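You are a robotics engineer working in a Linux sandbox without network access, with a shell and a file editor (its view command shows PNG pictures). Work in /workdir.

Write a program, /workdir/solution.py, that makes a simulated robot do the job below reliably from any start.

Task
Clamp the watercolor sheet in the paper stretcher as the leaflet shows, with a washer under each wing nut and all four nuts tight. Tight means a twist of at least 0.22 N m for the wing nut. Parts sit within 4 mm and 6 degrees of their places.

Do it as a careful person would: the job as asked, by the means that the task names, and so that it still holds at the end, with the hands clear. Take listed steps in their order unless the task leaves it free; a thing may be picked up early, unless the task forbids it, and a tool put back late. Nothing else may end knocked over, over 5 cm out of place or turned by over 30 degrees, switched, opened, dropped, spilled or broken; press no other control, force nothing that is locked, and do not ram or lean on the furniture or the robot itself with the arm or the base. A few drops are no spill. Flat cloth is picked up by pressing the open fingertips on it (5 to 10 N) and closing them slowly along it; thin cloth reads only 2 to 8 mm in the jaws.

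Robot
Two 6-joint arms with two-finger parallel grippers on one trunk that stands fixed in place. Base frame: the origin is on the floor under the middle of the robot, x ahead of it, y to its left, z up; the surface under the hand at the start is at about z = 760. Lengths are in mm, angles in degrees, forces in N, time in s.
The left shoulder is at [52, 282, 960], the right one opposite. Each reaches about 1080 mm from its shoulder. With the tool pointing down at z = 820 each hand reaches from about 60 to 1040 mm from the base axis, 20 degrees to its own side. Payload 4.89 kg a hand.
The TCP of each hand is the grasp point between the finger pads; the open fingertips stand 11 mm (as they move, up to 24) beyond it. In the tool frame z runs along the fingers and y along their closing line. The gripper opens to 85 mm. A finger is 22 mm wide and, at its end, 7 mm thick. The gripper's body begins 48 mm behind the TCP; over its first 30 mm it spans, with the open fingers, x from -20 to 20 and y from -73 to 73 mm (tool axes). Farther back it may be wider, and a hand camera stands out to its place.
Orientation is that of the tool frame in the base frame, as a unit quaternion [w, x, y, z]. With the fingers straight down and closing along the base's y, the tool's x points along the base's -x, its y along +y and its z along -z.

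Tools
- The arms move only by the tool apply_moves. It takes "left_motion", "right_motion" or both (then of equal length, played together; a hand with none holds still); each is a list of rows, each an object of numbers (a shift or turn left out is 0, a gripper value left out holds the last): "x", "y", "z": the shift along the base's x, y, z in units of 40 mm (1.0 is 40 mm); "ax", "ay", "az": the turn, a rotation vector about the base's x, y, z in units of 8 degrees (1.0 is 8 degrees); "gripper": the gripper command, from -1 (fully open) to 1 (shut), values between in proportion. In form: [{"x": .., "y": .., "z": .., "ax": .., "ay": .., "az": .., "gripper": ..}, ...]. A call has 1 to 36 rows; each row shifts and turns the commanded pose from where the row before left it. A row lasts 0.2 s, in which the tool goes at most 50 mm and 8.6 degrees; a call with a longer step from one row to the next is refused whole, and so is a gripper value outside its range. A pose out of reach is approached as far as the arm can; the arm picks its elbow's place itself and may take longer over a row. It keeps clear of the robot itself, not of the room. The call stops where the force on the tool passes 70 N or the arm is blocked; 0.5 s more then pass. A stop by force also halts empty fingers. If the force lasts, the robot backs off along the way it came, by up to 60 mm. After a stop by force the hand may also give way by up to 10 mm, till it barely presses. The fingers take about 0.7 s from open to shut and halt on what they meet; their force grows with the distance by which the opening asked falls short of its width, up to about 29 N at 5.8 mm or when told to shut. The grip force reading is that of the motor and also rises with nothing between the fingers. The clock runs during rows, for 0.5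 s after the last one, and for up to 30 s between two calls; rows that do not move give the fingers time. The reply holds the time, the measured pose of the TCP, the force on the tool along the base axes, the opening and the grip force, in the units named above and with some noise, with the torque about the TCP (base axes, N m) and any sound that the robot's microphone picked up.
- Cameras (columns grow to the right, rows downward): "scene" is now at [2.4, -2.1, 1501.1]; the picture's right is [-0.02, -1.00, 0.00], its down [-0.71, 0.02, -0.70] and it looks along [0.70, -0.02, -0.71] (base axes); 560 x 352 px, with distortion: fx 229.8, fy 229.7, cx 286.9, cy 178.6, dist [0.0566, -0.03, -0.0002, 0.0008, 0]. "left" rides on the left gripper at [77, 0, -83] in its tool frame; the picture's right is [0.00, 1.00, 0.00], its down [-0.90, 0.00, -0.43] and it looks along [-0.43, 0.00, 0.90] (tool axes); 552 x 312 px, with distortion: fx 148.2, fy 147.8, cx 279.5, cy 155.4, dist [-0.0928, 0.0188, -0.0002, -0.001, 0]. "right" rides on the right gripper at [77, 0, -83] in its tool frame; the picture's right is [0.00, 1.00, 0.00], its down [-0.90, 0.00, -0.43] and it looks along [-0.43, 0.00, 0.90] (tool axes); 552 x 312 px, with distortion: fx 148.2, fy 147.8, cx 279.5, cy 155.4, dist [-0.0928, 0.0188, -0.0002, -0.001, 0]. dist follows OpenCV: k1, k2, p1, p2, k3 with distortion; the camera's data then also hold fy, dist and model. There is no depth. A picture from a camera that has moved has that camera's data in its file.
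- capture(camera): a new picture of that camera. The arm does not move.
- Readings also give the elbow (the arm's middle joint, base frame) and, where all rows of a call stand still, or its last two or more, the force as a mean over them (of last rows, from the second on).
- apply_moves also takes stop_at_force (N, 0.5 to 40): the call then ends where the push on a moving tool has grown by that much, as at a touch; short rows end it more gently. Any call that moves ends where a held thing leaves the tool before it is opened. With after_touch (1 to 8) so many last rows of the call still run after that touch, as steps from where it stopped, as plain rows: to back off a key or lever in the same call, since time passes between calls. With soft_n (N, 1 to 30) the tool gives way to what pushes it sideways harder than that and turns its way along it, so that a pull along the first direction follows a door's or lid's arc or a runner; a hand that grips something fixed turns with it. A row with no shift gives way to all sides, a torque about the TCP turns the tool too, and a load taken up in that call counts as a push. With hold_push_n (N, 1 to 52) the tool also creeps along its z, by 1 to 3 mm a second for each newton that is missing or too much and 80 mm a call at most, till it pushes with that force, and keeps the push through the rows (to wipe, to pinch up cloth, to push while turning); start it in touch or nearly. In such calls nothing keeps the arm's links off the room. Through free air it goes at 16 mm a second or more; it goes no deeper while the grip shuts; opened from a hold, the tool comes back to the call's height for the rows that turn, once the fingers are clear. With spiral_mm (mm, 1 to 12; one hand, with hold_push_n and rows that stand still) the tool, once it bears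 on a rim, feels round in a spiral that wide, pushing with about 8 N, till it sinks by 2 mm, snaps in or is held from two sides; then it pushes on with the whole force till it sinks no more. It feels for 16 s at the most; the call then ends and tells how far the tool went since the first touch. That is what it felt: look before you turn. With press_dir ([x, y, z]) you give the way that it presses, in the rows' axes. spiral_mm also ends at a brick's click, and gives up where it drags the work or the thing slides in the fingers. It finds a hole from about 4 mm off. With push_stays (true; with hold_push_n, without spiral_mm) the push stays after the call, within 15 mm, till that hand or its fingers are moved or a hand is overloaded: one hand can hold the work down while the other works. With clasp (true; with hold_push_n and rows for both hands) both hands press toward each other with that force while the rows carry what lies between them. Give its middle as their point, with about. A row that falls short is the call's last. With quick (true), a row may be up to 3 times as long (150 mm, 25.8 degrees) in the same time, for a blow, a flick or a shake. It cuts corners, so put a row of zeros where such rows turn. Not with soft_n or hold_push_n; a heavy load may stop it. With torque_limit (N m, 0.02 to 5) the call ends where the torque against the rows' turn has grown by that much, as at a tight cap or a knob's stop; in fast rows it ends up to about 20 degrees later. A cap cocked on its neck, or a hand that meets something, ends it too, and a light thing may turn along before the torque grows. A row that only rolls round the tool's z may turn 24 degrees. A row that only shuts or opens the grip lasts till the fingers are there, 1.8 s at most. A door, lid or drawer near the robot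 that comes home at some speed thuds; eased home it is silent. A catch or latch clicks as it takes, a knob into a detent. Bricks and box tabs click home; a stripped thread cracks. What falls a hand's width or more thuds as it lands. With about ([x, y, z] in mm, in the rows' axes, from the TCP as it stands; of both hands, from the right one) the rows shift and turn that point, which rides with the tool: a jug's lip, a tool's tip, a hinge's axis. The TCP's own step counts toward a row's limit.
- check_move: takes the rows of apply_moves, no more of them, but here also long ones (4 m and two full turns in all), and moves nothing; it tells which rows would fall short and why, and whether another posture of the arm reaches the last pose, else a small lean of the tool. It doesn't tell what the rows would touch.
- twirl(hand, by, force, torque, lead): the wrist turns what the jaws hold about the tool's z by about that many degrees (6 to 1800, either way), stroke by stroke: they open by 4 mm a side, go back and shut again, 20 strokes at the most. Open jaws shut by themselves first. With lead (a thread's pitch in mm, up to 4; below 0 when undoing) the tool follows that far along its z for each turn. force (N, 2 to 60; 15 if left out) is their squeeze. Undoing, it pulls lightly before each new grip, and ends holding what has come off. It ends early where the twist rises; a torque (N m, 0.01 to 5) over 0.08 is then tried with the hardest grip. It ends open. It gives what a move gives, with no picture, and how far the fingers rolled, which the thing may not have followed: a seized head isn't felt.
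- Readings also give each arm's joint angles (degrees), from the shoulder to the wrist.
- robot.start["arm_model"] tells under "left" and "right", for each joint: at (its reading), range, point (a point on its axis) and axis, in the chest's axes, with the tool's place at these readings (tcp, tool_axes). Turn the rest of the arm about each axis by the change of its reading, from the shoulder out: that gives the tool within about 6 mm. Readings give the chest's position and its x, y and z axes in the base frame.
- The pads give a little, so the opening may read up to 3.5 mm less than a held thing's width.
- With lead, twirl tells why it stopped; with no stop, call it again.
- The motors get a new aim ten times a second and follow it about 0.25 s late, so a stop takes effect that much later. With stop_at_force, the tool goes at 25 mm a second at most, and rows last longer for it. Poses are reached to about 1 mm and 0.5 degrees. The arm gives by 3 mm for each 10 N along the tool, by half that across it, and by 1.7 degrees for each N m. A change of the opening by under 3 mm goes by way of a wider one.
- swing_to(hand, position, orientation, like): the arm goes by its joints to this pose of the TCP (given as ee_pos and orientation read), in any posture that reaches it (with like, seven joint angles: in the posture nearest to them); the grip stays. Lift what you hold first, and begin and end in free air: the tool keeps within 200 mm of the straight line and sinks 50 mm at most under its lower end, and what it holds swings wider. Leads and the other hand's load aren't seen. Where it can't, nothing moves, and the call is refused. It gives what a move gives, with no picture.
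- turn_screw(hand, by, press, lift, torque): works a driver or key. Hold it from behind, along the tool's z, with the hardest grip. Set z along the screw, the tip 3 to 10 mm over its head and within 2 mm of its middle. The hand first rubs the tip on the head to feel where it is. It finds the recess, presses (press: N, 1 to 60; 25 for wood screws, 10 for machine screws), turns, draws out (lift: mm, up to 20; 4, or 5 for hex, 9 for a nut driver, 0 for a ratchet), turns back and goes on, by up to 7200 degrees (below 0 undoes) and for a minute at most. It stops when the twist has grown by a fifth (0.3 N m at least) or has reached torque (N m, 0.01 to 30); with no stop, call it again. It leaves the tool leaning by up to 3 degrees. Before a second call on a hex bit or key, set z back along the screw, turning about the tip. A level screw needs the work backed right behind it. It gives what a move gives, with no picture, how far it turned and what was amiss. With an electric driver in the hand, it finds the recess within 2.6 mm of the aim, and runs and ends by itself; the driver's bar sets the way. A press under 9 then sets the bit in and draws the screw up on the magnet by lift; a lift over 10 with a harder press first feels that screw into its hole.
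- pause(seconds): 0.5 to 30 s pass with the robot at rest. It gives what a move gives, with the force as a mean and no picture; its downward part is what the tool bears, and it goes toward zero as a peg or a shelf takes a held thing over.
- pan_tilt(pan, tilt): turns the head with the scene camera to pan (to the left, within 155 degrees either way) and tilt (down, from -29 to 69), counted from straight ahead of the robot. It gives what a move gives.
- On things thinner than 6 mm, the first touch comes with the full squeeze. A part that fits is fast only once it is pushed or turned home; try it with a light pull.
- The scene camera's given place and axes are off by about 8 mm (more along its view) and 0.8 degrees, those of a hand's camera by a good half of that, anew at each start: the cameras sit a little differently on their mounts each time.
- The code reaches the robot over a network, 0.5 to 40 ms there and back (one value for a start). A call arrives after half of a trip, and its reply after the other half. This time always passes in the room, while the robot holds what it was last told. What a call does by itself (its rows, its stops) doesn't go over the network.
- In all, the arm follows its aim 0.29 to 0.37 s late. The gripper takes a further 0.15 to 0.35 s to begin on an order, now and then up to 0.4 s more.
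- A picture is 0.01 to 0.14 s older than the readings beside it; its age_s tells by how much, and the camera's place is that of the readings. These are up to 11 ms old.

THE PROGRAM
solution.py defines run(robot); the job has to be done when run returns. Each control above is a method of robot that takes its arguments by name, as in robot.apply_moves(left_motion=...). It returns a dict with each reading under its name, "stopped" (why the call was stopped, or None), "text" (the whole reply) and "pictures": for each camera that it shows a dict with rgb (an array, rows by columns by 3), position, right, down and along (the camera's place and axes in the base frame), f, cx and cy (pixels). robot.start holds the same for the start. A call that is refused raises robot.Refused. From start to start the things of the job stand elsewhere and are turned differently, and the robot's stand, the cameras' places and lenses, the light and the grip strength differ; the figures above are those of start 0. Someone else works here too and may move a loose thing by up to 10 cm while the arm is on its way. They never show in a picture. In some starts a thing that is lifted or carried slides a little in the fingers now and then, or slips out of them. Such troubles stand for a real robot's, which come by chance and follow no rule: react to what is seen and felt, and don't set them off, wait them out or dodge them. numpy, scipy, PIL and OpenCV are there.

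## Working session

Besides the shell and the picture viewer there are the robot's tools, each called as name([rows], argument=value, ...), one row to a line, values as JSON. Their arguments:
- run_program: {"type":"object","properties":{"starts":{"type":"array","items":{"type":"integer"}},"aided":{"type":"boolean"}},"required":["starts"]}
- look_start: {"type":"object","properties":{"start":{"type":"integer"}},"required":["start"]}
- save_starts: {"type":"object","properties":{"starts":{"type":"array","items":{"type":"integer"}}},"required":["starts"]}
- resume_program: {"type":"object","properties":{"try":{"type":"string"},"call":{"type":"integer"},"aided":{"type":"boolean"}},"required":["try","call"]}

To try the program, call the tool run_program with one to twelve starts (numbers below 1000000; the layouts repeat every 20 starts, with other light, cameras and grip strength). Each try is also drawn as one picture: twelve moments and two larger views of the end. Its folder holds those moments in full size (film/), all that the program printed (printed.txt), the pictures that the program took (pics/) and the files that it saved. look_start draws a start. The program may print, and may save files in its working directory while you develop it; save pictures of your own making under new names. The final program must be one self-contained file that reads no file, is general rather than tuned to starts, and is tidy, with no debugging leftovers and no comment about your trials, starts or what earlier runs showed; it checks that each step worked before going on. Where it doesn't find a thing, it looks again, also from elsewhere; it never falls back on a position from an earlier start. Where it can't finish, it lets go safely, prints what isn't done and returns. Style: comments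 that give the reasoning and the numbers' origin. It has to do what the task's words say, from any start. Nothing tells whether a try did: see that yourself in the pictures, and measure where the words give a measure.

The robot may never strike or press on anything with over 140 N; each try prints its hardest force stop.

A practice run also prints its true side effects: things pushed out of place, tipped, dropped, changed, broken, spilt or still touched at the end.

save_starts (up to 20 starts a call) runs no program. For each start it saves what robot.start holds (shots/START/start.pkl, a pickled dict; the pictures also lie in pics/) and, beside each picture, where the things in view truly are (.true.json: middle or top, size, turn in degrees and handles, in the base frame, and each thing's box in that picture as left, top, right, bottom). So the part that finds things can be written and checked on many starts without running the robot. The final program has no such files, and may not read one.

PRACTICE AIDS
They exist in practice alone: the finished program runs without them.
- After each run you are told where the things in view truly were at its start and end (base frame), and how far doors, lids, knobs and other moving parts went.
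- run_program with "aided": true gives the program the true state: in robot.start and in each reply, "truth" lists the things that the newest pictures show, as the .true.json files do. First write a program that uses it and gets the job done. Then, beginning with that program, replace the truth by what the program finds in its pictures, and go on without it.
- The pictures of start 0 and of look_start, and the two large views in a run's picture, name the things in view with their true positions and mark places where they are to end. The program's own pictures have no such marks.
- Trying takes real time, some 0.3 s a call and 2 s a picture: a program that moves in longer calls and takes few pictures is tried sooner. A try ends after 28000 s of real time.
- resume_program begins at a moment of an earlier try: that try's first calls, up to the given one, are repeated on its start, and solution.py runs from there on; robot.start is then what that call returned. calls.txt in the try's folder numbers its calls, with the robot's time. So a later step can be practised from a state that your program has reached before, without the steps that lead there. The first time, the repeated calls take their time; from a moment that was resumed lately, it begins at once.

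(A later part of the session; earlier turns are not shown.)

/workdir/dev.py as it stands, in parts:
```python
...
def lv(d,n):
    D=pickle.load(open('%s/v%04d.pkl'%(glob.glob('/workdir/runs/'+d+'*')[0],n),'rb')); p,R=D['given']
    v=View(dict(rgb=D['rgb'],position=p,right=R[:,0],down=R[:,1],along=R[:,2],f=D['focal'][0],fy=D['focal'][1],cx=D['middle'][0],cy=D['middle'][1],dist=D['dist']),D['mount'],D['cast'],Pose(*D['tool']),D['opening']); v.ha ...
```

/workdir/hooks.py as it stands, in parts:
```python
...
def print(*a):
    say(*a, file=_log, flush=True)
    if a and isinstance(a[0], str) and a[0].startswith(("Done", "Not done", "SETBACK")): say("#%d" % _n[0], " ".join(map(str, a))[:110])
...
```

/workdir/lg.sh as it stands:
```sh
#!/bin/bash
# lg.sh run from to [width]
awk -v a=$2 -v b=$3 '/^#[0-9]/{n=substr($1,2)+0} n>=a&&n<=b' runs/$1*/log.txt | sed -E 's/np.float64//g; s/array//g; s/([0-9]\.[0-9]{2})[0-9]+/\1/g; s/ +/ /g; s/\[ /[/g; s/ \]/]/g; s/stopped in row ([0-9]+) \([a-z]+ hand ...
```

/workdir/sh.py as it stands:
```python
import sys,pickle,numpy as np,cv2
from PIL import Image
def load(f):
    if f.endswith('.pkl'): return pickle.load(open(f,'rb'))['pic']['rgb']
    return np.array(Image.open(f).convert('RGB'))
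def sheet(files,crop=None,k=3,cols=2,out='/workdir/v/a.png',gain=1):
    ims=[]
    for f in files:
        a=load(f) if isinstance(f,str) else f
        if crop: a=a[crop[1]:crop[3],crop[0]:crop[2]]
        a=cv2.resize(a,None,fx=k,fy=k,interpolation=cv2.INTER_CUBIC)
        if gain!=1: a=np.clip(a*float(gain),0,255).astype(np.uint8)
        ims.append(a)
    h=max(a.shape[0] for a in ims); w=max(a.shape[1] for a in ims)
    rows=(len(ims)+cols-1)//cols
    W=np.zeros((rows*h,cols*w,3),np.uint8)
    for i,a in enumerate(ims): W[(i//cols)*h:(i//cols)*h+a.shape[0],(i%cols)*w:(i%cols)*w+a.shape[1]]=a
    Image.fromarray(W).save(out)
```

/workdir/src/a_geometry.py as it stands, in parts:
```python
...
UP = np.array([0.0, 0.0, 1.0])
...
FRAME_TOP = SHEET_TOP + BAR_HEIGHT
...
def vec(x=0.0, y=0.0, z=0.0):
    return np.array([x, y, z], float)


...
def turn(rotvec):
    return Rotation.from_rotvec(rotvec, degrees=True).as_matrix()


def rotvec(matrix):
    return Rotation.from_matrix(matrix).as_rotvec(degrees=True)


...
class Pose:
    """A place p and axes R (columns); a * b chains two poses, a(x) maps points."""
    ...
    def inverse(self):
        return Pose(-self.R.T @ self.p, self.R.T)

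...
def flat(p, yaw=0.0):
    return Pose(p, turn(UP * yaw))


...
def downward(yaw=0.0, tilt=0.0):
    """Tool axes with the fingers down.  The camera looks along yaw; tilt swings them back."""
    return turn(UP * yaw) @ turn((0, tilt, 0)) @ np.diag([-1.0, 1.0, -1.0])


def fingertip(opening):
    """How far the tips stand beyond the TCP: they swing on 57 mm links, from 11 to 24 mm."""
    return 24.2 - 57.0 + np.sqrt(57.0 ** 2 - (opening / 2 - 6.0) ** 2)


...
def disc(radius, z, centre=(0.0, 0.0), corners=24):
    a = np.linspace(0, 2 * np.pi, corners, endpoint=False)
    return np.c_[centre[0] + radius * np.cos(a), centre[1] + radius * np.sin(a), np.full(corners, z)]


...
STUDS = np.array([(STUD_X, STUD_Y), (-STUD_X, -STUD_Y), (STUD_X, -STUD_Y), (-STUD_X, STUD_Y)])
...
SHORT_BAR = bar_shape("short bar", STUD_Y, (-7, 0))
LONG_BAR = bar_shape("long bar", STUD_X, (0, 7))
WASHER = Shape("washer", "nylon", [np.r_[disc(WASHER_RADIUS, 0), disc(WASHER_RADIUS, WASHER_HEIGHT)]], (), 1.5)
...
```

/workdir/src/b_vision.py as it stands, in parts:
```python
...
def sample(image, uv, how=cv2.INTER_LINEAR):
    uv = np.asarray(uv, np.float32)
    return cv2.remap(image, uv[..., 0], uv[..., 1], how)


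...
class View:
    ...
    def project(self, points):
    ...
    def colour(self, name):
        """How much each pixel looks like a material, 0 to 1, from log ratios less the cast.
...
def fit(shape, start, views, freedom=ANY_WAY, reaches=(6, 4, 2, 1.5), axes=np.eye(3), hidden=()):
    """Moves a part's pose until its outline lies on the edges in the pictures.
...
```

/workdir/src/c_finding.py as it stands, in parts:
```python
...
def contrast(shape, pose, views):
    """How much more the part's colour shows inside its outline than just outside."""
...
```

View /workdir/v/a.png

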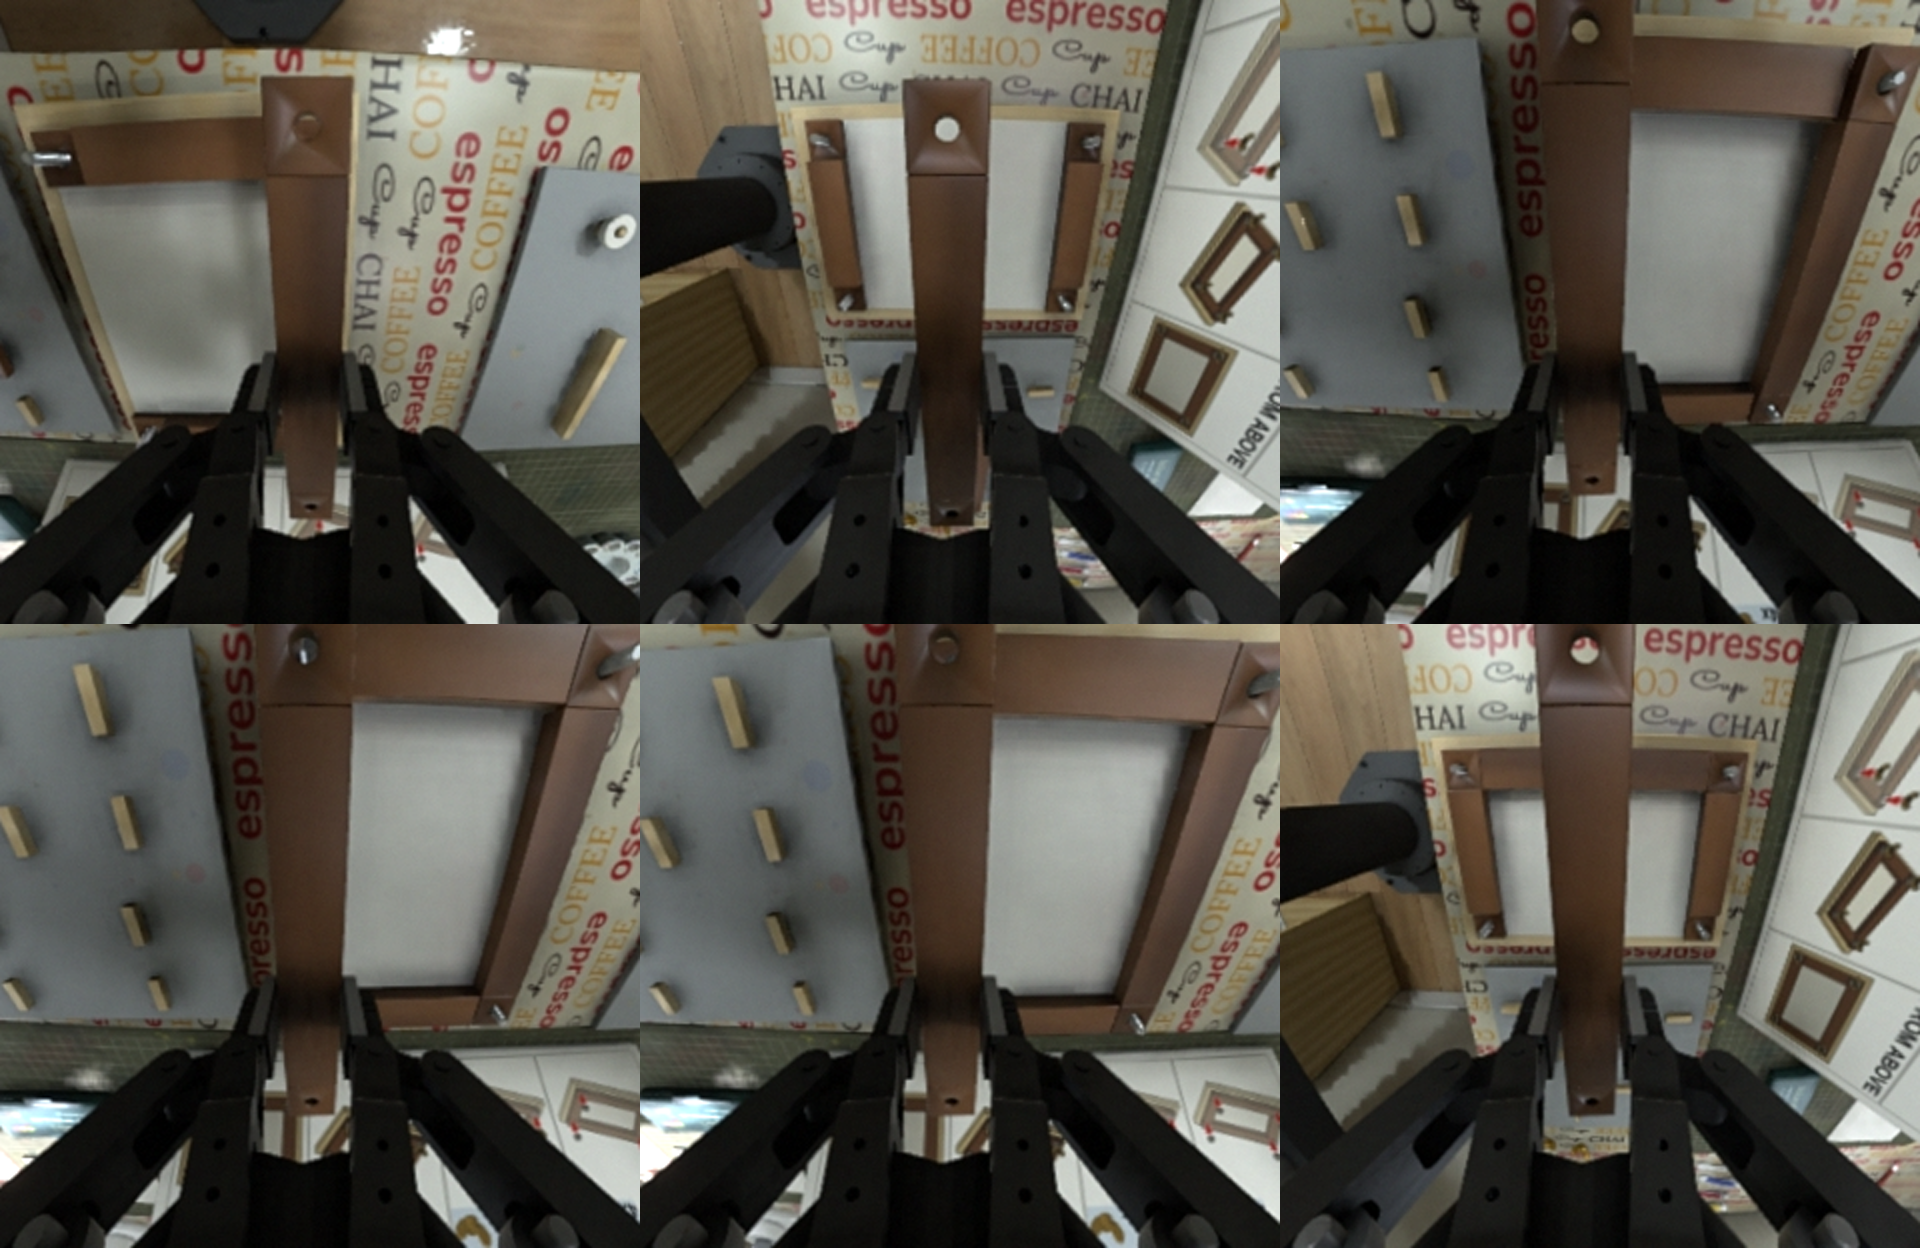

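```bash
cd /workdir; ./lg.sh 016_start69 752 770 200 | grep -E "look|fits"; ./lg.sh 016_start74 771 781 200 | grep -E "look|fits";  ./lg.sh 016_start60 682 700 200 | grep -E "look|fits"; ./lg.sh 016_start70 380 390 200 | grep -E "look|fits|CHECK";  ./lg.sh 016_start69 213 228 170
```

```text
#756 look right
 base fits [(([591.17, 17.92]), 54.71, 0.1), (([650.38, 6.85]), 95.43, 0.09), (([482.38, -119.35]), 113.98, 0.08)]
#758 look right
 base fits [(([590.31, 18.64]), 54.1, 0.11), (([650.83, 44.53]), 88.59, 0.11), (([479.59, -119.64]), 110.69, 0.08)]
#760 look right
 base fits [(([587.72, 21.83]), 52.61, 0.21), (([507. , -97.42]), -24.6, 0.11), (([652.72, 4.25]), 93.26, 0.15)]
#762 look right
 base fits [(([593.85, 16.95]), 55.04, 0.09), (([541.71, -103.32]), 14.25, 0.09)]
#764 look right
 base fits [(([591.43, 18.74]), 54.9, 0.11), (([657.86, 44.07]), 89.35, 0.15), (([476.41, -120.23]), 118.59, 0.03)]
#766 look right
 base fits [(([590.86, 18.32]), 55.46, 0.11), (([656.27, 43.75]), 89.94, 0.16), (([478.04, -121.9]), 112.14, 0.06)]
#768 look right
 base fits [(([588.04, 22.39]), 53.69, 0.17), (([652.02, 4.52]), 93.07, 0.14), (([511.9 , -99.95]), -20.24, 0.09)]
#770 look right
 base fits [(([593.85, 16.37]), 54.94, 0.09), (([656.48, 38.38]), 89.81, 0.13), (([504.48, -82.01]), 94.72, 0.05)]
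#775 look left
 base fits [(([746.99, 79.3]), 89.75, 0.14), (([732.98, 28.95]), 1.59, 0.1), (([724.99, 167.33]), -1.75, 0.19)]
#777 look left
 base fits [(([746.66, 79.11]), 89.77, 0.14), (([730.7, 31.1]), 3.9, 0.1), (([727.07, 167.19]), -1.77, 0.16)]
#779 look left
 base fits [(([743.53, 74.74]), 90.21, 0.14), (([730.16, 30.71]), 5.41, 0.11), (([732.58, 174.14]), 0.01, 0.15)]
#781 look left
 base fits [(([745.65, 82.83]), 89.9, 0.17), (([752.33, 53.87]), 81.05, 0.05)]
#686 look left
 base fits [(([708.64, 86.34]), 79.69, 0.09), (([723.79, 26.87]), 0.14, 0.11), (([758.38, 184.39]), 88.77, 0.04)]
#688 look left
 base fits [(([709.06, 87.67]), 79.72, 0.11), (([726.45, 27.45]), 0.05, 0.11), (([758.47, 188.55]), 88.71, 0.04)]
#690 look left
 base fits [(([709.17, 87.82]), 76.3, 0.13), (([723.94, 39.32]), 1.05, 0.18), (([732.52, 164.12]), -5.58, 0.08)]
#692 look left
 base fits [(([709.4 , 86.81]), 83.32, 0.11), (([727.09, 27.84]), 1.64, 0.09), (([758.67, 191.9]), 89.15, 0.02)]
#694 look left
 base fits [(([709.05, 87.49]), 79.8, 0.11), (([725.87, 27.21]), 0.15, 0.1), (([760.35, 187.06]), 87.47, 0.03)]
#696 look left
 base fits [(([707.81, 87.04]), 79.95, 0.1), (([739.91, 46.4]), 76.2, 0.07)]
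#698 look left
 base fits [(([709.47, 88.83]), 76.39, 0.13), (([725.63, 39.59]), 1.04, 0.17), (([734.12, 164.02]), -5.49, 0.08)]
#700 look left
 base fits [(([707.14, 86.88]), 82.32, 0.1), (([726.45, 28.06]), 1.97, 0.09), (([758.56, 192.13]), 88.73, 0.03)]
#387 look left
 base fits [(([613.17, 61.71]), 1.38, 0.78), (([613.51, 44.45]), 1.32, 0.37), (([416.25, 183.25]), -71.11, 0.04)]
CHECK washer 0.58 [0.41 -0.15 0.] 0.19
#390 look right
 base fits [(([612.98, 61.43]), 1.33, 0.66), (([612.97, 61.43]), 1.33, 0.66)]
CHECK washer 0.76 [-0.5 0.24 0.] 0.44
#213 look left
 base fits [(([633.66, -26.5]), 91.44, 0.82), (([635.28, -89.33]), 91.5, 0.36)]
CHECK washer 0.76 [1. 0.02 0.] 0.58
== a washer
#214 t328 l n6 [598. 163.8 843.8] yaw 0.0 lean 0.3 F [0.7 0.7 -1.1] T [-0.01 0.01 0.] w 32.0 
#215 look left
#216 t328 l n1 [598.5 161.7 866.9] yaw -0.0 lean 0.3 F [-0.3 0.5 0.7] T [0.05 -0.04 -0.01] w 32.0 
#217 t330 l n3 [599.9 220.2 842.] yaw -0.0 lean 0.4 F [0.5 -0.9 0.4] T [0.01 -0.01 -0.02] w 32.0 
#218 look left
 washer (([542.98, 220.44, 775.82]), 0.88)
locate washer [542.96 219.95 775.] -> (([543.04, 220.42, 775.]), 0.0, 0.0)
#219 t331 l n1 [600.9 220. 866.9] yaw -0.0 lean 0.4 F [0.6 -0.2 -0.2] T [0.01 -0.01 0.04] w 32.0 
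#220 t332 l n3 [543.3 220.4 829.1] yaw 0.0 lean 0.3 F [-0.8 -0.8 -1.1] T [-0.01 0.05 -0.02] w 32.0 
#221 look left
take washer [0.35 -0.36 -0.09] 0.76
#222 t334 l n3 [543.2 220.5 815.1] yaw 0.0 lean 0.3 F [-0.1 0.2 0.] T [-0.01 -0.03 0.03] w 32.0 {saf6} 
#223 t335 l n3 [543.1 220.5 815.6] yaw 0.0 lean 0.3 F [-0.4 0.4 -0.1] T [0.03 -0.03 -0.02] w 32.0 {saf6} 
#224 t336 l n3 [543.2 220.4 813.5] yaw 0.0 lean 0.3 F [-0.6 0.4 -0.5] T [0. -0.02 -0.01] w 32.0 {saf6} 
#225 t338 l n4 [542.4 221.1 800.7] yaw 0.0 lean 0.5 F [0.8 0.2 -0.6] T [0.01 0.03 0.04] w 32.0 {saf5} 
#226 t339 l n1 [542.3 220.3 805.7] yaw -0.1 lean 0.6 F [-3. -0.5 13.5] T [-0.02 0.09 0.] w 0.2 
#227 t341 l n1 [542.3 220.2 805.7] yaw 0.0 lean 0.5 F [-0.1 0.5 0.] T [0.01 -0.03 0.05] w 31.9 
SETBACK the fingers did not get hold of the washer
#228 t343 l n4 [543.6 221.1 825.3] yaw 0.0 lean 0.5 F [-0.5 -0.3 0.] T [0.03 0. -0.02] w 31.9 
```

```bash
cd /workdir; cat > t22.py <<'EOF'
exec(open('dev.py').read())
ims=[]
for r,n in (('69',756),('74',775),('60',686),('70',387)):
    v=lv('016_start'+r,n); ims.append(np.clip(v.rgb[:230,120:440]*1.5,0,255).astype('u1'))
    ims.append(np.dstack([v.colour('mahogany')*255,v.colour('white')*255,v.colour('pine')*255])[:230,120:440].astype('u1'))
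sheet(ims,k=1.5,cols=4)
EOF
python3 t22.py
```

```text
(no output)
```

View /workdir/v/a.png

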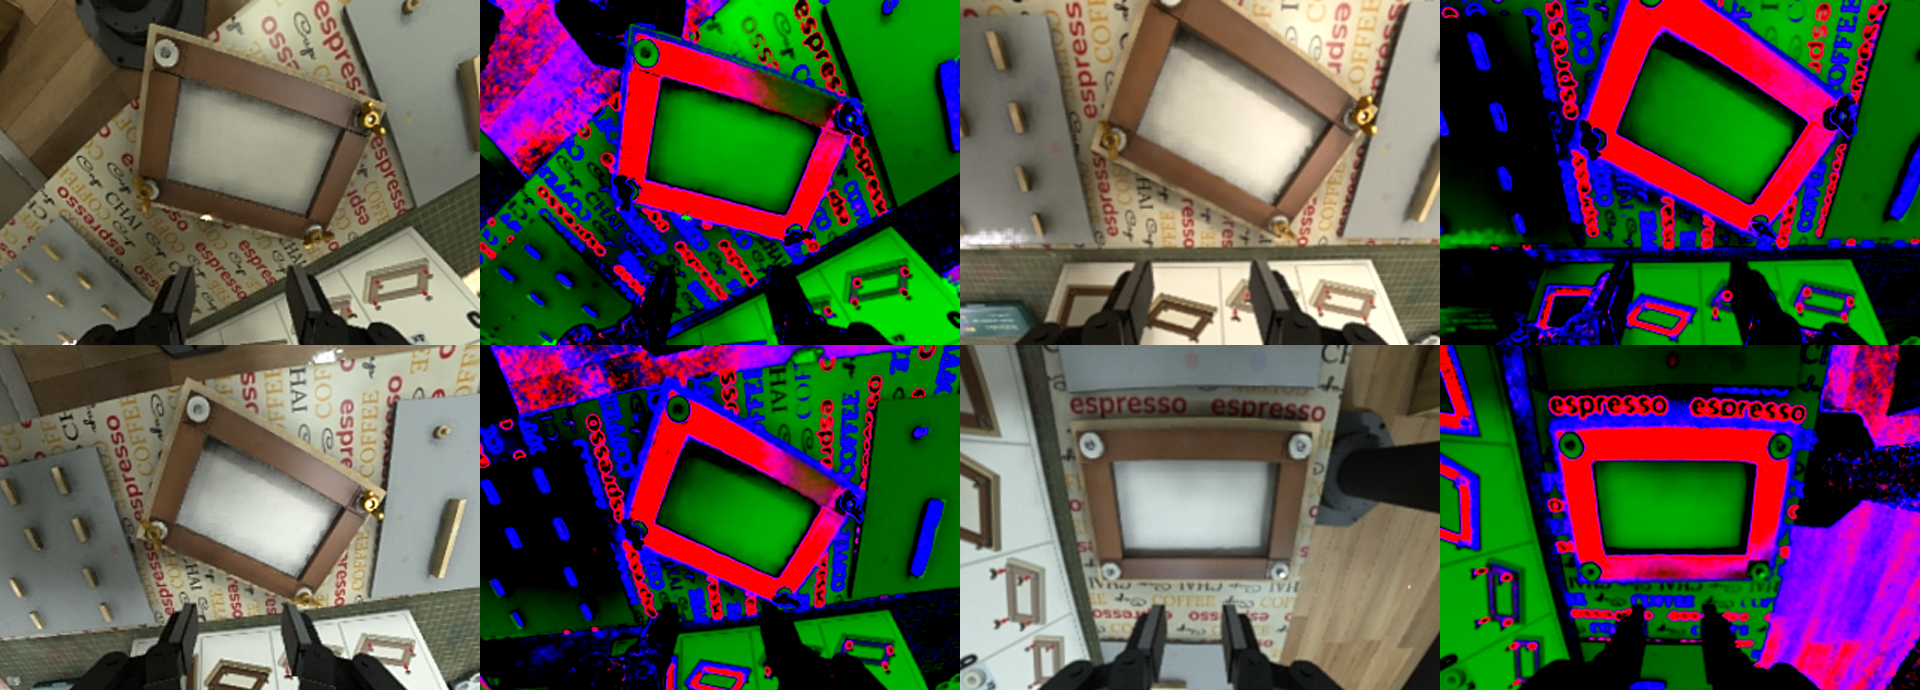

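```bash
cd /workdir; for r in "74 110 116" "74 308 321" "74 596 603" "74 664 673" "70 158 163"; do set -- $r; echo "--- $r"; ./lg.sh 016_start$1 $2 $3 190 | grep -E "^#[0-9]+ t|SETB" | sed -E 's/\{.*\}//; s/T \[[^]]*\]//' | cut -c1-150; done; grep -l "left the tool\|slipped" runs/*/log.txt
```

```text
--- 74 110 116
#110 t160 r n3 [759.9 -185.1 815.9] yaw -90.2 lean 0.3 F [0.1 -0.1 0.1]  w 40.2  
#111 t162 r n3 [760. -185.3 817.4] yaw -90.2 lean 0.3 F [-1. 0. -0.5]  w 40.2  
#112 t163 r n4 [758.4 -185.8 804.1] yaw -90.2 lean 0.2 F [-0.8 -0.4 -0.2]  w 40.2  
#113 t164 r n1 [758.4 -185.4 804.1] yaw -90.2 lean 0.2 F [-0.5 -0.1 -0.1]  w 25.9 
#114 t166 r n3 [759.4 -185.7 828.9] yaw -90.2 lean 0.2 F [0.2 0.3 -0.2]  w 0.0 
SETBACK the long bar has slipped out of the fingers
#115 t167 r n1 [759.4 -185.7 829.] yaw -90.2 lean 0.2 F [-0.8 0.5 0.4]  w 38.6 
#116 t169 r n4 [759.2 -185.7 853.5] yaw -90.2 lean 0.2 F [0.2 -0.2 -0.6]  w 38.6 
--- 74 308 321
#308 t448 r n9 [787.6 76.3 937.2] yaw 1.7 lean 0.4 F [0.6 0.1 0.]  w 20.5 
#310 t452 r n10 [763.6 -315.6 835.1] yaw 6.8 lean 0.4 F [0. -0.5 -0.3]  w 18.5 
#312 t453 r n3 [765.9 -320.3 817.6] yaw 6.8 lean 0.3 F [-0.5 1.1 0.2]  w 18.5  
#313 t454 r n3 [764.7 -318.6 817.4] yaw 6.8 lean 0.3 F [-0.4 -0.4 0.4]  w 18.5  
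#314 t456 r n3 [765.6 -318.8 818.2] yaw 6.8 lean 0.3 F [-0.1 0.3 -0.1]  w 18.5  
#315 t457 r n4 [764.9 -319.7 803.6] yaw 6.8 lean 0.3 F [-0.1 0.2 -0.6]  w 18.5  
#316 t458 r n3 [765.9 -317.9 803.9] yaw 6.8 lean 0.3 F [-0.1 1. 0.]  w 18.5  
#317 t460 r n3 [765.1 -318.7 803.9] yaw 6.8 lean 0.3 F [-0.2 -0.3 0.2]  w 18.5  
#318 t461 r n1 [765.1 -318.7 803.8] yaw 6.8 lean 0.3 F [-0.7 -0.5 0.8]  w 3.8 
#319 t462 r n3 [765.6 -318.5 828.8] yaw 6.8 lean 0.3 F [-0.3 -0.7 0.6]  w 3.1 
#320 t463 r n1 [766.2 -318.7 868.5] yaw 6.8 lean 0.3 F [-0.2 -0.4 0.3]  w 0.1 
SETBACK the wing nut has slipped out of the fingers
#321 t464 r n1 [766.2 -318.8 867.8] yaw 6.8 lean 0.3 F [0.3 -0.4 -0.7]  w 17.6 
--- 74 596 603
#596 t894 r n3 [629.1 -381.4 797.7] yaw 95.4 lean 10.2 F [-0.5 -0.8 -0.6]  w 45.8  
#597 t895 r n4 [630.3 -378.3 785.] yaw 95.5 lean 10.1 F [-0.4 0. 0.4]  w 45.8  
#598 t897 r n3 [630.2 -378.2 784.9] yaw 95.4 lean 9.7 F [0.9 0.8 0.6]  w 45.8  
#599 t898 r n3 [628.8 -380.1 785.] yaw 95.4 lean 9.7 F [0.1 -0.1 0.]  w 45.8  
#600 t899 r n3 [628.9 -379. 784.9] yaw 95.4 lean 9.7 F [0.1 0.5 -0.9]  w 45.8  
#601 t901 r n1 [630. -379.5 789.2] yaw 95.4 lean 9.8 F [-0.8 0.3 12.7]  w 22.0 
#602 t903 r n3 [628.9 -378.5 809.3] yaw 95.4 lean 9.8 F [-0.1 0.5 -0.4]  w 3.2 
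SETBACK the wing nut has slipped out of the fingers
#603 t904 r n1 [628.9 -378.5 809.4] yaw 95.4 lean 9.8 F [-1.1 0.3 0.6]  w 45.8 
--- 74 664 673
#664 t992 l n3 [747.4 77.2 830.2] yaw -0.7 lean 0.3 F [0.1 -0.2 -0.6]  w 17.6  
#665 t993 l n4 [747.6 76.9 816.8] yaw -0.7 lean 0.4 F [-0.3 0.2 0.4]  w 17.6  
#666 t995 l n3 [747.6 76.9 816.8] yaw -0.7 lean 0.4 F [-0.9 0. -0.9]  w 17.6  
#667 t996 l n3 [746.5 78.2 816.7] yaw -0.7 lean 0.4 F [0.2 0.4 0.4]  w 17.6  
#668 t997 l n3 [748.8 77. 816.8] yaw -0.7 lean 0.4 F [0. -0.3 -1.1]  w 17.6  
#669 t998 l n3 [747.7 77.9 816.6] yaw -0.7 lean 0.4 F [0.4 0.5 0.7]  w 17.6  
#670 t1000 l n1 [747.7 77.9 816.5] yaw -0.2 lean 0.4 F [-0.3 0.8 -0.3]  w 3.4 
#671 t1001 l n3 [746.7 78. 841.7] yaw -0.2 lean 0.4 F [0.6 -0.2 0.7]  w 3.4 
#672 t1002 l n1 [746.5 78.1 868.4] yaw -0.2 lean 0.3 F [0.3 0.4 -0.2]  w 0.0 
SETBACK the wing nut has slipped out of the fingers
#673 t1003 l n1 [746.5 78. 868.5] yaw -0.2 lean 0.3 F [-0.9 -0.2 -0.2]  w 17.9 
--- 70 158 163
#158 t232 r n3 [649.8 -204.2 817.4] yaw 87.4 lean 5.2 F [-0.6 -1.3 -0.6]  w 39.9  
#159 t234 r n4 [649.7 -205. 803.2] yaw 87.4 lean 5.2 F [0.5 0.1 -0.4]  w 39.9  
#160 t235 r n1 [649.6 -204.8 803.3] yaw 87.4 lean 5.4 F [-1. 0. 0.3]  w 26.3 
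#161 t236 r n3 [648.6 -206.3 827.5] yaw 87.4 lean 5.5 F [0.4 -0.2 -0.3]  w 26.3 
#162 t237 r n1 [649.2 -206.4 868.5] yaw 87.4 lean 5.5 F [1.3 0.6 0.2]  w 26.3 
#163 t240 r n12 [622. -43.9 868.5] yaw 20.8 lean 0.9 F [-0.6 0.6 0.1]  w 0.0 STOP11 held thing left the tool; the commanded pose is now the measured 
SETBACK the right hand was stopped: STOP11 held thing left the tool; the commanded pose is now the measured one
runs/011_start70/log.txt
runs/013_start70/log.txt
runs/015_start11/log.txt
runs/016_start69/log.txt
runs/016_start70/log.txt
runs/016_start74/log.txt
```

```bash
cd /workdir; cat > t23.py <<'EOF'
exec(open('dev.py').read())
import re
def from_above(tips, opening, tilt=0.0): return Pose(tips, downward(0, tilt)) * Pose(-UP * fingertip(opening))
for r in ('60','69','70','74'):
    L=open('runs/016_start%s/log.txt'%r).read().split('\n'); shape=None
    for i,l in enumerate(L):
        if l.startswith('== a short'): shape=SHORT_BAR; att=0
        elif l.startswith('== a long'): shape=LONG_BAR; att=0
        elif l.startswith('SETBACK') and shape: att+=1
        elif l.startswith('  held') and 'look' in L[i-1]:
            n=int(L[i-1].split()[0][1:]); v=lv('016_start'+r,n)
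            held=from_above(vec((0,25,-25)[att%3],0,-3),26).inverse()
            out=[]
            for x,pitch in ((0,0),(0,-8),(0,8),(-10,0),(10,0)):
                p=v.tool*held*Pose((x,0,0),turn((0,pitch,0)))
                f=fit(shape,p,[v],(10,1,1,0,5,.5),(6,4,2,1.5),p.R); d=(v.tool*held).inverse()*f
                out.append("%.2f/%.2f x%.1f z%.1f p%.1f"%(f.quality,f.holes,d.p[0],d.p[2],rotvec(d.R)[1]))
            print(r,n,shape.name[0],att,' | '.join(out[:1]+[o for o in out[1:] if abs(float(o.split()[1][1:])-float(out[0].split()[1][1:]))>0.7 and float(o[:4])>float(out[0][:4])-0.12]))
EOF
python3 t23.py
```

```text
60 62 s 0 0.80/0.01 x3.1 z-0.1 p-0.1
60 86 s 0 0.80/0.06 x1.8 z0.0 p1.1
60 109 l 0 0.81/0.44 x-0.6 z-0.1 p0.5 | 0.71/0.18 x-10.6 z-0.0 p0.4 | 0.73/0.06 x9.4 z-0.0 p0.4
60 126 l 0 0.83/0.26 x-0.3 z-0.1 p2.5 | 0.73/0.21 x-10.7 z0.1 p2.5 | 0.76/0.09 x9.8 z-0.0 p2.0
60 144 l 0 0.85/0.42 x-0.6 z-0.5 p2.1 | 0.77/0.15 x10.4 z-0.3 p1.3
60 169 l 0 0.84/0.51 x-0.9 z-0.5 p-1.7
60 186 l 0 0.77/0.57 x-1.0 z-0.4 p2.3 | 0.67/0.17 x-11.0 z-0.2 p1.9 | 0.66/0.09 x8.4 z-0.2 p1.4
69 64 s 0 0.72/0.00 x1.4 z-0.3 p-3.3
69 93 s 0 0.63/0.00 x0.3 z-0.3 p-3.2
69 117 l 0 0.65/0.36 x-0.7 z-0.6 p-1.3 | 0.63/0.21 x-13.5 z-0.9 p-1.6 | 0.62/0.04 x10.4 z-0.4 p-2.1
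69 133 l 0 0.68/0.35 x-0.4 z-0.5 p-3.5 | 0.58/0.13 x-12.6 z-0.6 p-4.3
69 151 l 0 0.74/0.34 x-0.5 z-0.5 p-5.2 | 0.65/0.03 x10.6 z-0.3 p-5.0
69 174 l 0 0.77/0.19 x0.1 z-0.1 p-0.1 | 0.67/0.02 x11.2 z-0.1 p-0.3
70 68 s 0 0.80/0.00 x-0.2 z-0.1 p-0.4
70 93 s 0 0.78/0.00 x-0.2 z-0.3 p-1.3
70 116 l 0 0.82/0.00 x0.3 z-0.4 p-0.9 | 0.73/0.06 x-9.0 z-0.4 p-1.0 | 0.74/0.00 x9.0 z-0.3 p-0.9
70 135 l 0 0.83/0.02 x0.2 z-0.3 p-2.6 | 0.73/0.08 x-9.1 z-0.4 p-3.0 | 0.75/0.06 x10.9 z-0.2 p-2.3
70 182 l 1 0.67/0.34 x0.7 z-1.0 p1.3 | 0.58/0.14 x7.5 z0.1 p-0.4 | 0.65/0.43 x-3.2 z-1.0 p1.9 | 0.68/0.00 x-13.5 z-1.1 p2.1 | 0.63/0.13 x7.8 z-1.0 p1.0
70 199 l 1 0.63/0.44 x1.0 z-0.5 p3.6 | 0.63/0.57 x-3.1 z-0.3 p4.1 | 0.63/0.00 x-11.1 z-0.2 p4.5 | 0.55/0.13 x11.5 z-0.3 p3.4
70 204 l 1 0.61/0.18 x0.2 z0.2 p2.5 | 0.56/0.12 x11.3 z1.9 p0.8 | 0.62/0.51 x-3.7 z0.5 p2.6 | 0.63/0.00 x-9.6 z0.1 p2.6 | 0.54/0.11 x11.3 z0.2 p2.2
70 223 l 1 0.67/0.14 x0.9 z-0.4 p6.0 | 0.60/0.15 x11.0 z0.9 p3.4 | 0.68/0.14 x1.6 z-0.8 p6.4 | 0.65/0.00 x-9.5 z0.0 p6.9 | 0.61/0.14 x11.0 z-0.6 p5.7
70 228 l 1 0.78/0.13 x-1.6 z0.1 p4.0 | 0.69/0.10 x10.7 z1.1 p2.5 | 0.80/0.00 x-7.5 z0.3 p4.2 | 0.71/0.11 x10.6 z-0.1 p3.6
70 263 l 2 0.55/0.07 x0.6 z-0.1 p1.1 | 0.47/0.24 x-9.7 z-0.1 p2.3
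74 64 s 0 0.73/0.04 x2.6 z0.0 p7.5
74 90 s 0 0.70/0.00 x0.1 z-0.0 p-0.4
74 135 l 1 0.91/0.00 x-1.2 z-0.3 p1.1 | 0.88/0.16 x6.4 z0.5 p-0.1 | 0.92/0.00 x2.8 z-0.7 p1.6 | 0.92/0.00 x-11.1 z-0.2 p1.3 | 0.85/0.17 x10.6 z-0.3 p0.9
74 162 l 0 0.75/0.38 x-0.3 z-0.8 p-8.7 | 0.69/0.20 x-5.0 z-0.7 p-8.6 | 0.66/0.07 x-15.8 z-1.5 p-9.6 | 0.72/0.20 x6.4 z-0.6 p-8.0
```

```bash
cd /workdir; cat > t24.py <<'EOF'
exec(open('dev.py').read())
import re
for r in ('60','69','70','74'):
    L=open('runs/016_start%s/log.txt'%r).read().split('\n'); nw=-1
    for i,l in enumerate(L):
        if l.startswith('== a washer'): nw+=1
        if l.startswith('== a wing'): break
        if l.startswith('CHECK washer') or (l.startswith('CHECK long') and nw<0):
            j=i
            while 'look' not in L[j]: j-=1
            n=int(L[j].split()[0][1:]); v=lv('016_start'+r,n)
            m=re.findall(r'array\(\[\s*([-\d.]+)\s*,\s*([-\d.]+)\s*\]\), (?:np.float64\()?([-\d.]+)\)?, ([\d.]+)',L[j+1]); b=max(m,key=lambda a:float(a[3]))
            base=flat((float(b[0]),float(b[1]),760),float(b[2])); out=[]
            for k,s in enumerate(STUDS):
                seat=flat((*s,FRAME_TOP)); p=fit(WASHER,base*seat,[v],(2,2,0,0,0,1),(3,2,1.5))
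                ring=base(disc(7.5,FRAME_TOP+5,s,24)); uv=v.project(ring)[None]
                out.append("%s q%.2f c%.2f m%.2f"%('+' if k<=nw else '-',p.quality,contrast(WASHER,p,[v]),sample(v.colour('mahogany'),uv).mean()))
            print(r,n,' | '.join(out))
EOF
python3 t24.py
```

```text
60 153 - q0.05 c0.06 m0.75 | - q0.08 c0.04 m0.58 | - q0.00 c-0.11 m0.53 | - q0.05 c0.07 m1.00
60 196 - q0.04 c0.06 m0.79 | - q0.10 c0.01 m0.85 | - q0.00 c-0.30 m0.92 | - q0.04 c0.08 m1.00
60 228 + q0.80 c0.50 m0.00 | - q0.07 c0.04 m0.93 | - q0.00 c-0.19 m0.93 | - q0.18 c0.07 m1.00
60 253 + q0.78 c0.51 m0.00 | + q0.87 c0.64 m0.00 | - q0.00 c-0.23 m0.92 | - q0.08 c0.08 m1.00
60 279 + q0.76 c0.50 m0.00 | + q0.85 c0.63 m0.00 | + q0.82 c0.36 m0.00 | - q0.13 c0.11 m0.97
60 307 + q0.75 c0.51 m0.00 | + q0.95 c0.66 m0.00 | + q0.83 c0.44 m0.00 | + q0.93 c0.72 m0.00
69 159 - q0.05 c0.05 m0.72 | - q0.10 c-0.08 m0.52 | - q0.00 c-0.07 m0.38 | - q0.05 c0.05 m1.00
69 184 - q0.00 c0.03 m0.72 | - q0.13 c-0.05 m0.69 | - q0.03 c-0.17 m0.86 | - q0.05 c0.06 m1.00
69 213 + q0.76 c0.58 m0.00 | - q0.27 c-0.06 m0.77 | - q0.00 c-0.20 m0.92 | - q0.20 c0.12 m0.92
69 232 + q0.68 c0.58 m0.00 | + q0.17 c-0.03 m0.80 | - q0.09 c-0.07 m0.83 | - q0.02 c0.03 m1.00
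69 262 + q0.94 c0.60 m0.00 | + q0.82 c0.58 m0.00 | - q0.06 c-0.15 m0.91 | - q0.24 c0.10 m0.79
69 288 + q0.93 c0.59 m0.00 | + q0.95 c0.60 m0.00 | + q0.76 c0.51 m0.00 | - q0.17 c0.13 m0.93
69 316 + q0.81 c0.61 m0.00 | + q0.73 c0.56 m0.00 | + q0.77 c0.56 m0.00 | + q0.99 c0.67 m0.00
70 149 - q0.05 c0.08 m0.87 | - q0.21 c0.06 m0.40 | - q0.11 c-0.07 m0.55 | - q0.08 c0.01 m0.91
70 166 - q0.04 c0.09 m0.85 | - q0.36 c0.06 m0.37 | - q0.22 c0.03 m0.50 | - q0.13 c0.05 m0.91
70 247 - q0.11 c0.08 m0.86 | - q0.01 c-0.00 m0.41 | - q0.26 c0.10 m0.51 | - q0.02 c0.03 m0.95
70 272 - q0.05 c0.12 m0.83 | - q0.24 c0.06 m0.80 | - q0.07 c0.04 m0.90 | - q0.06 c0.06 m0.94
70 301 + q0.78 c0.49 m0.00 | - q0.04 c0.10 m0.98 | - q0.01 c-0.02 m1.00 | - q0.13 c0.03 m0.66
70 329 + q0.77 c0.44 m0.00 | + q0.87 c0.71 m0.00 | - q0.00 c0.05 m1.00 | - q0.10 c0.03 m0.68
70 357 + q0.77 c0.52 m0.00 | + q0.85 c0.72 m0.00 | + q0.90 c0.82 m0.00 | - q0.14 c0.04 m0.64
70 387 + q0.70 c0.43 m0.00 | + q0.85 c0.74 m0.00 | + q0.92 c0.76 m0.00 | + q0.58 c0.19 m0.00
70 390 + q0.87 c0.65 m0.00 | + q0.95 c0.53 m0.00 | + q0.96 c0.72 m0.00 | + q0.76 c0.44 m0.00
74 119 - q0.03 c0.06 m0.32 | - q0.45 c0.13 m0.47 | - q0.13 c0.13 m0.26 | - q0.11 c0.14 m0.90
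74 147 - q0.06 c0.09 m0.96 | - q0.44 c0.12 m0.52 | - q0.15 c0.02 m0.38 | - q0.08 c0.11 m1.00
74 172 - q0.09 c0.09 m0.85 | - q0.42 c0.08 m0.81 | - q0.06 c0.08 m0.93 | - q0.11 c0.10 m0.99
74 200 + q0.94 c0.56 m0.00 | - q0.35 c0.12 m0.83 | - q0.00 c0.06 m1.00 | - q0.06 c0.11 m0.99
74 228 + q0.74 c0.53 m0.00 | + q0.73 c0.62 m0.00 | - q0.06 c0.06 m0.99 | - q0.11 c0.12 m0.95
74 267 + q0.87 c0.56 m0.00 | + q0.68 c0.63 m0.00 | + q0.75 c0.66 m0.00 | - q0.05 c0.12 m1.00
74 297 + q0.84 c0.57 m0.00 | + q0.74 c0.65 m0.00 | + q0.74 c0.67 m0.00 | + q0.87 c0.72 m0.00
```

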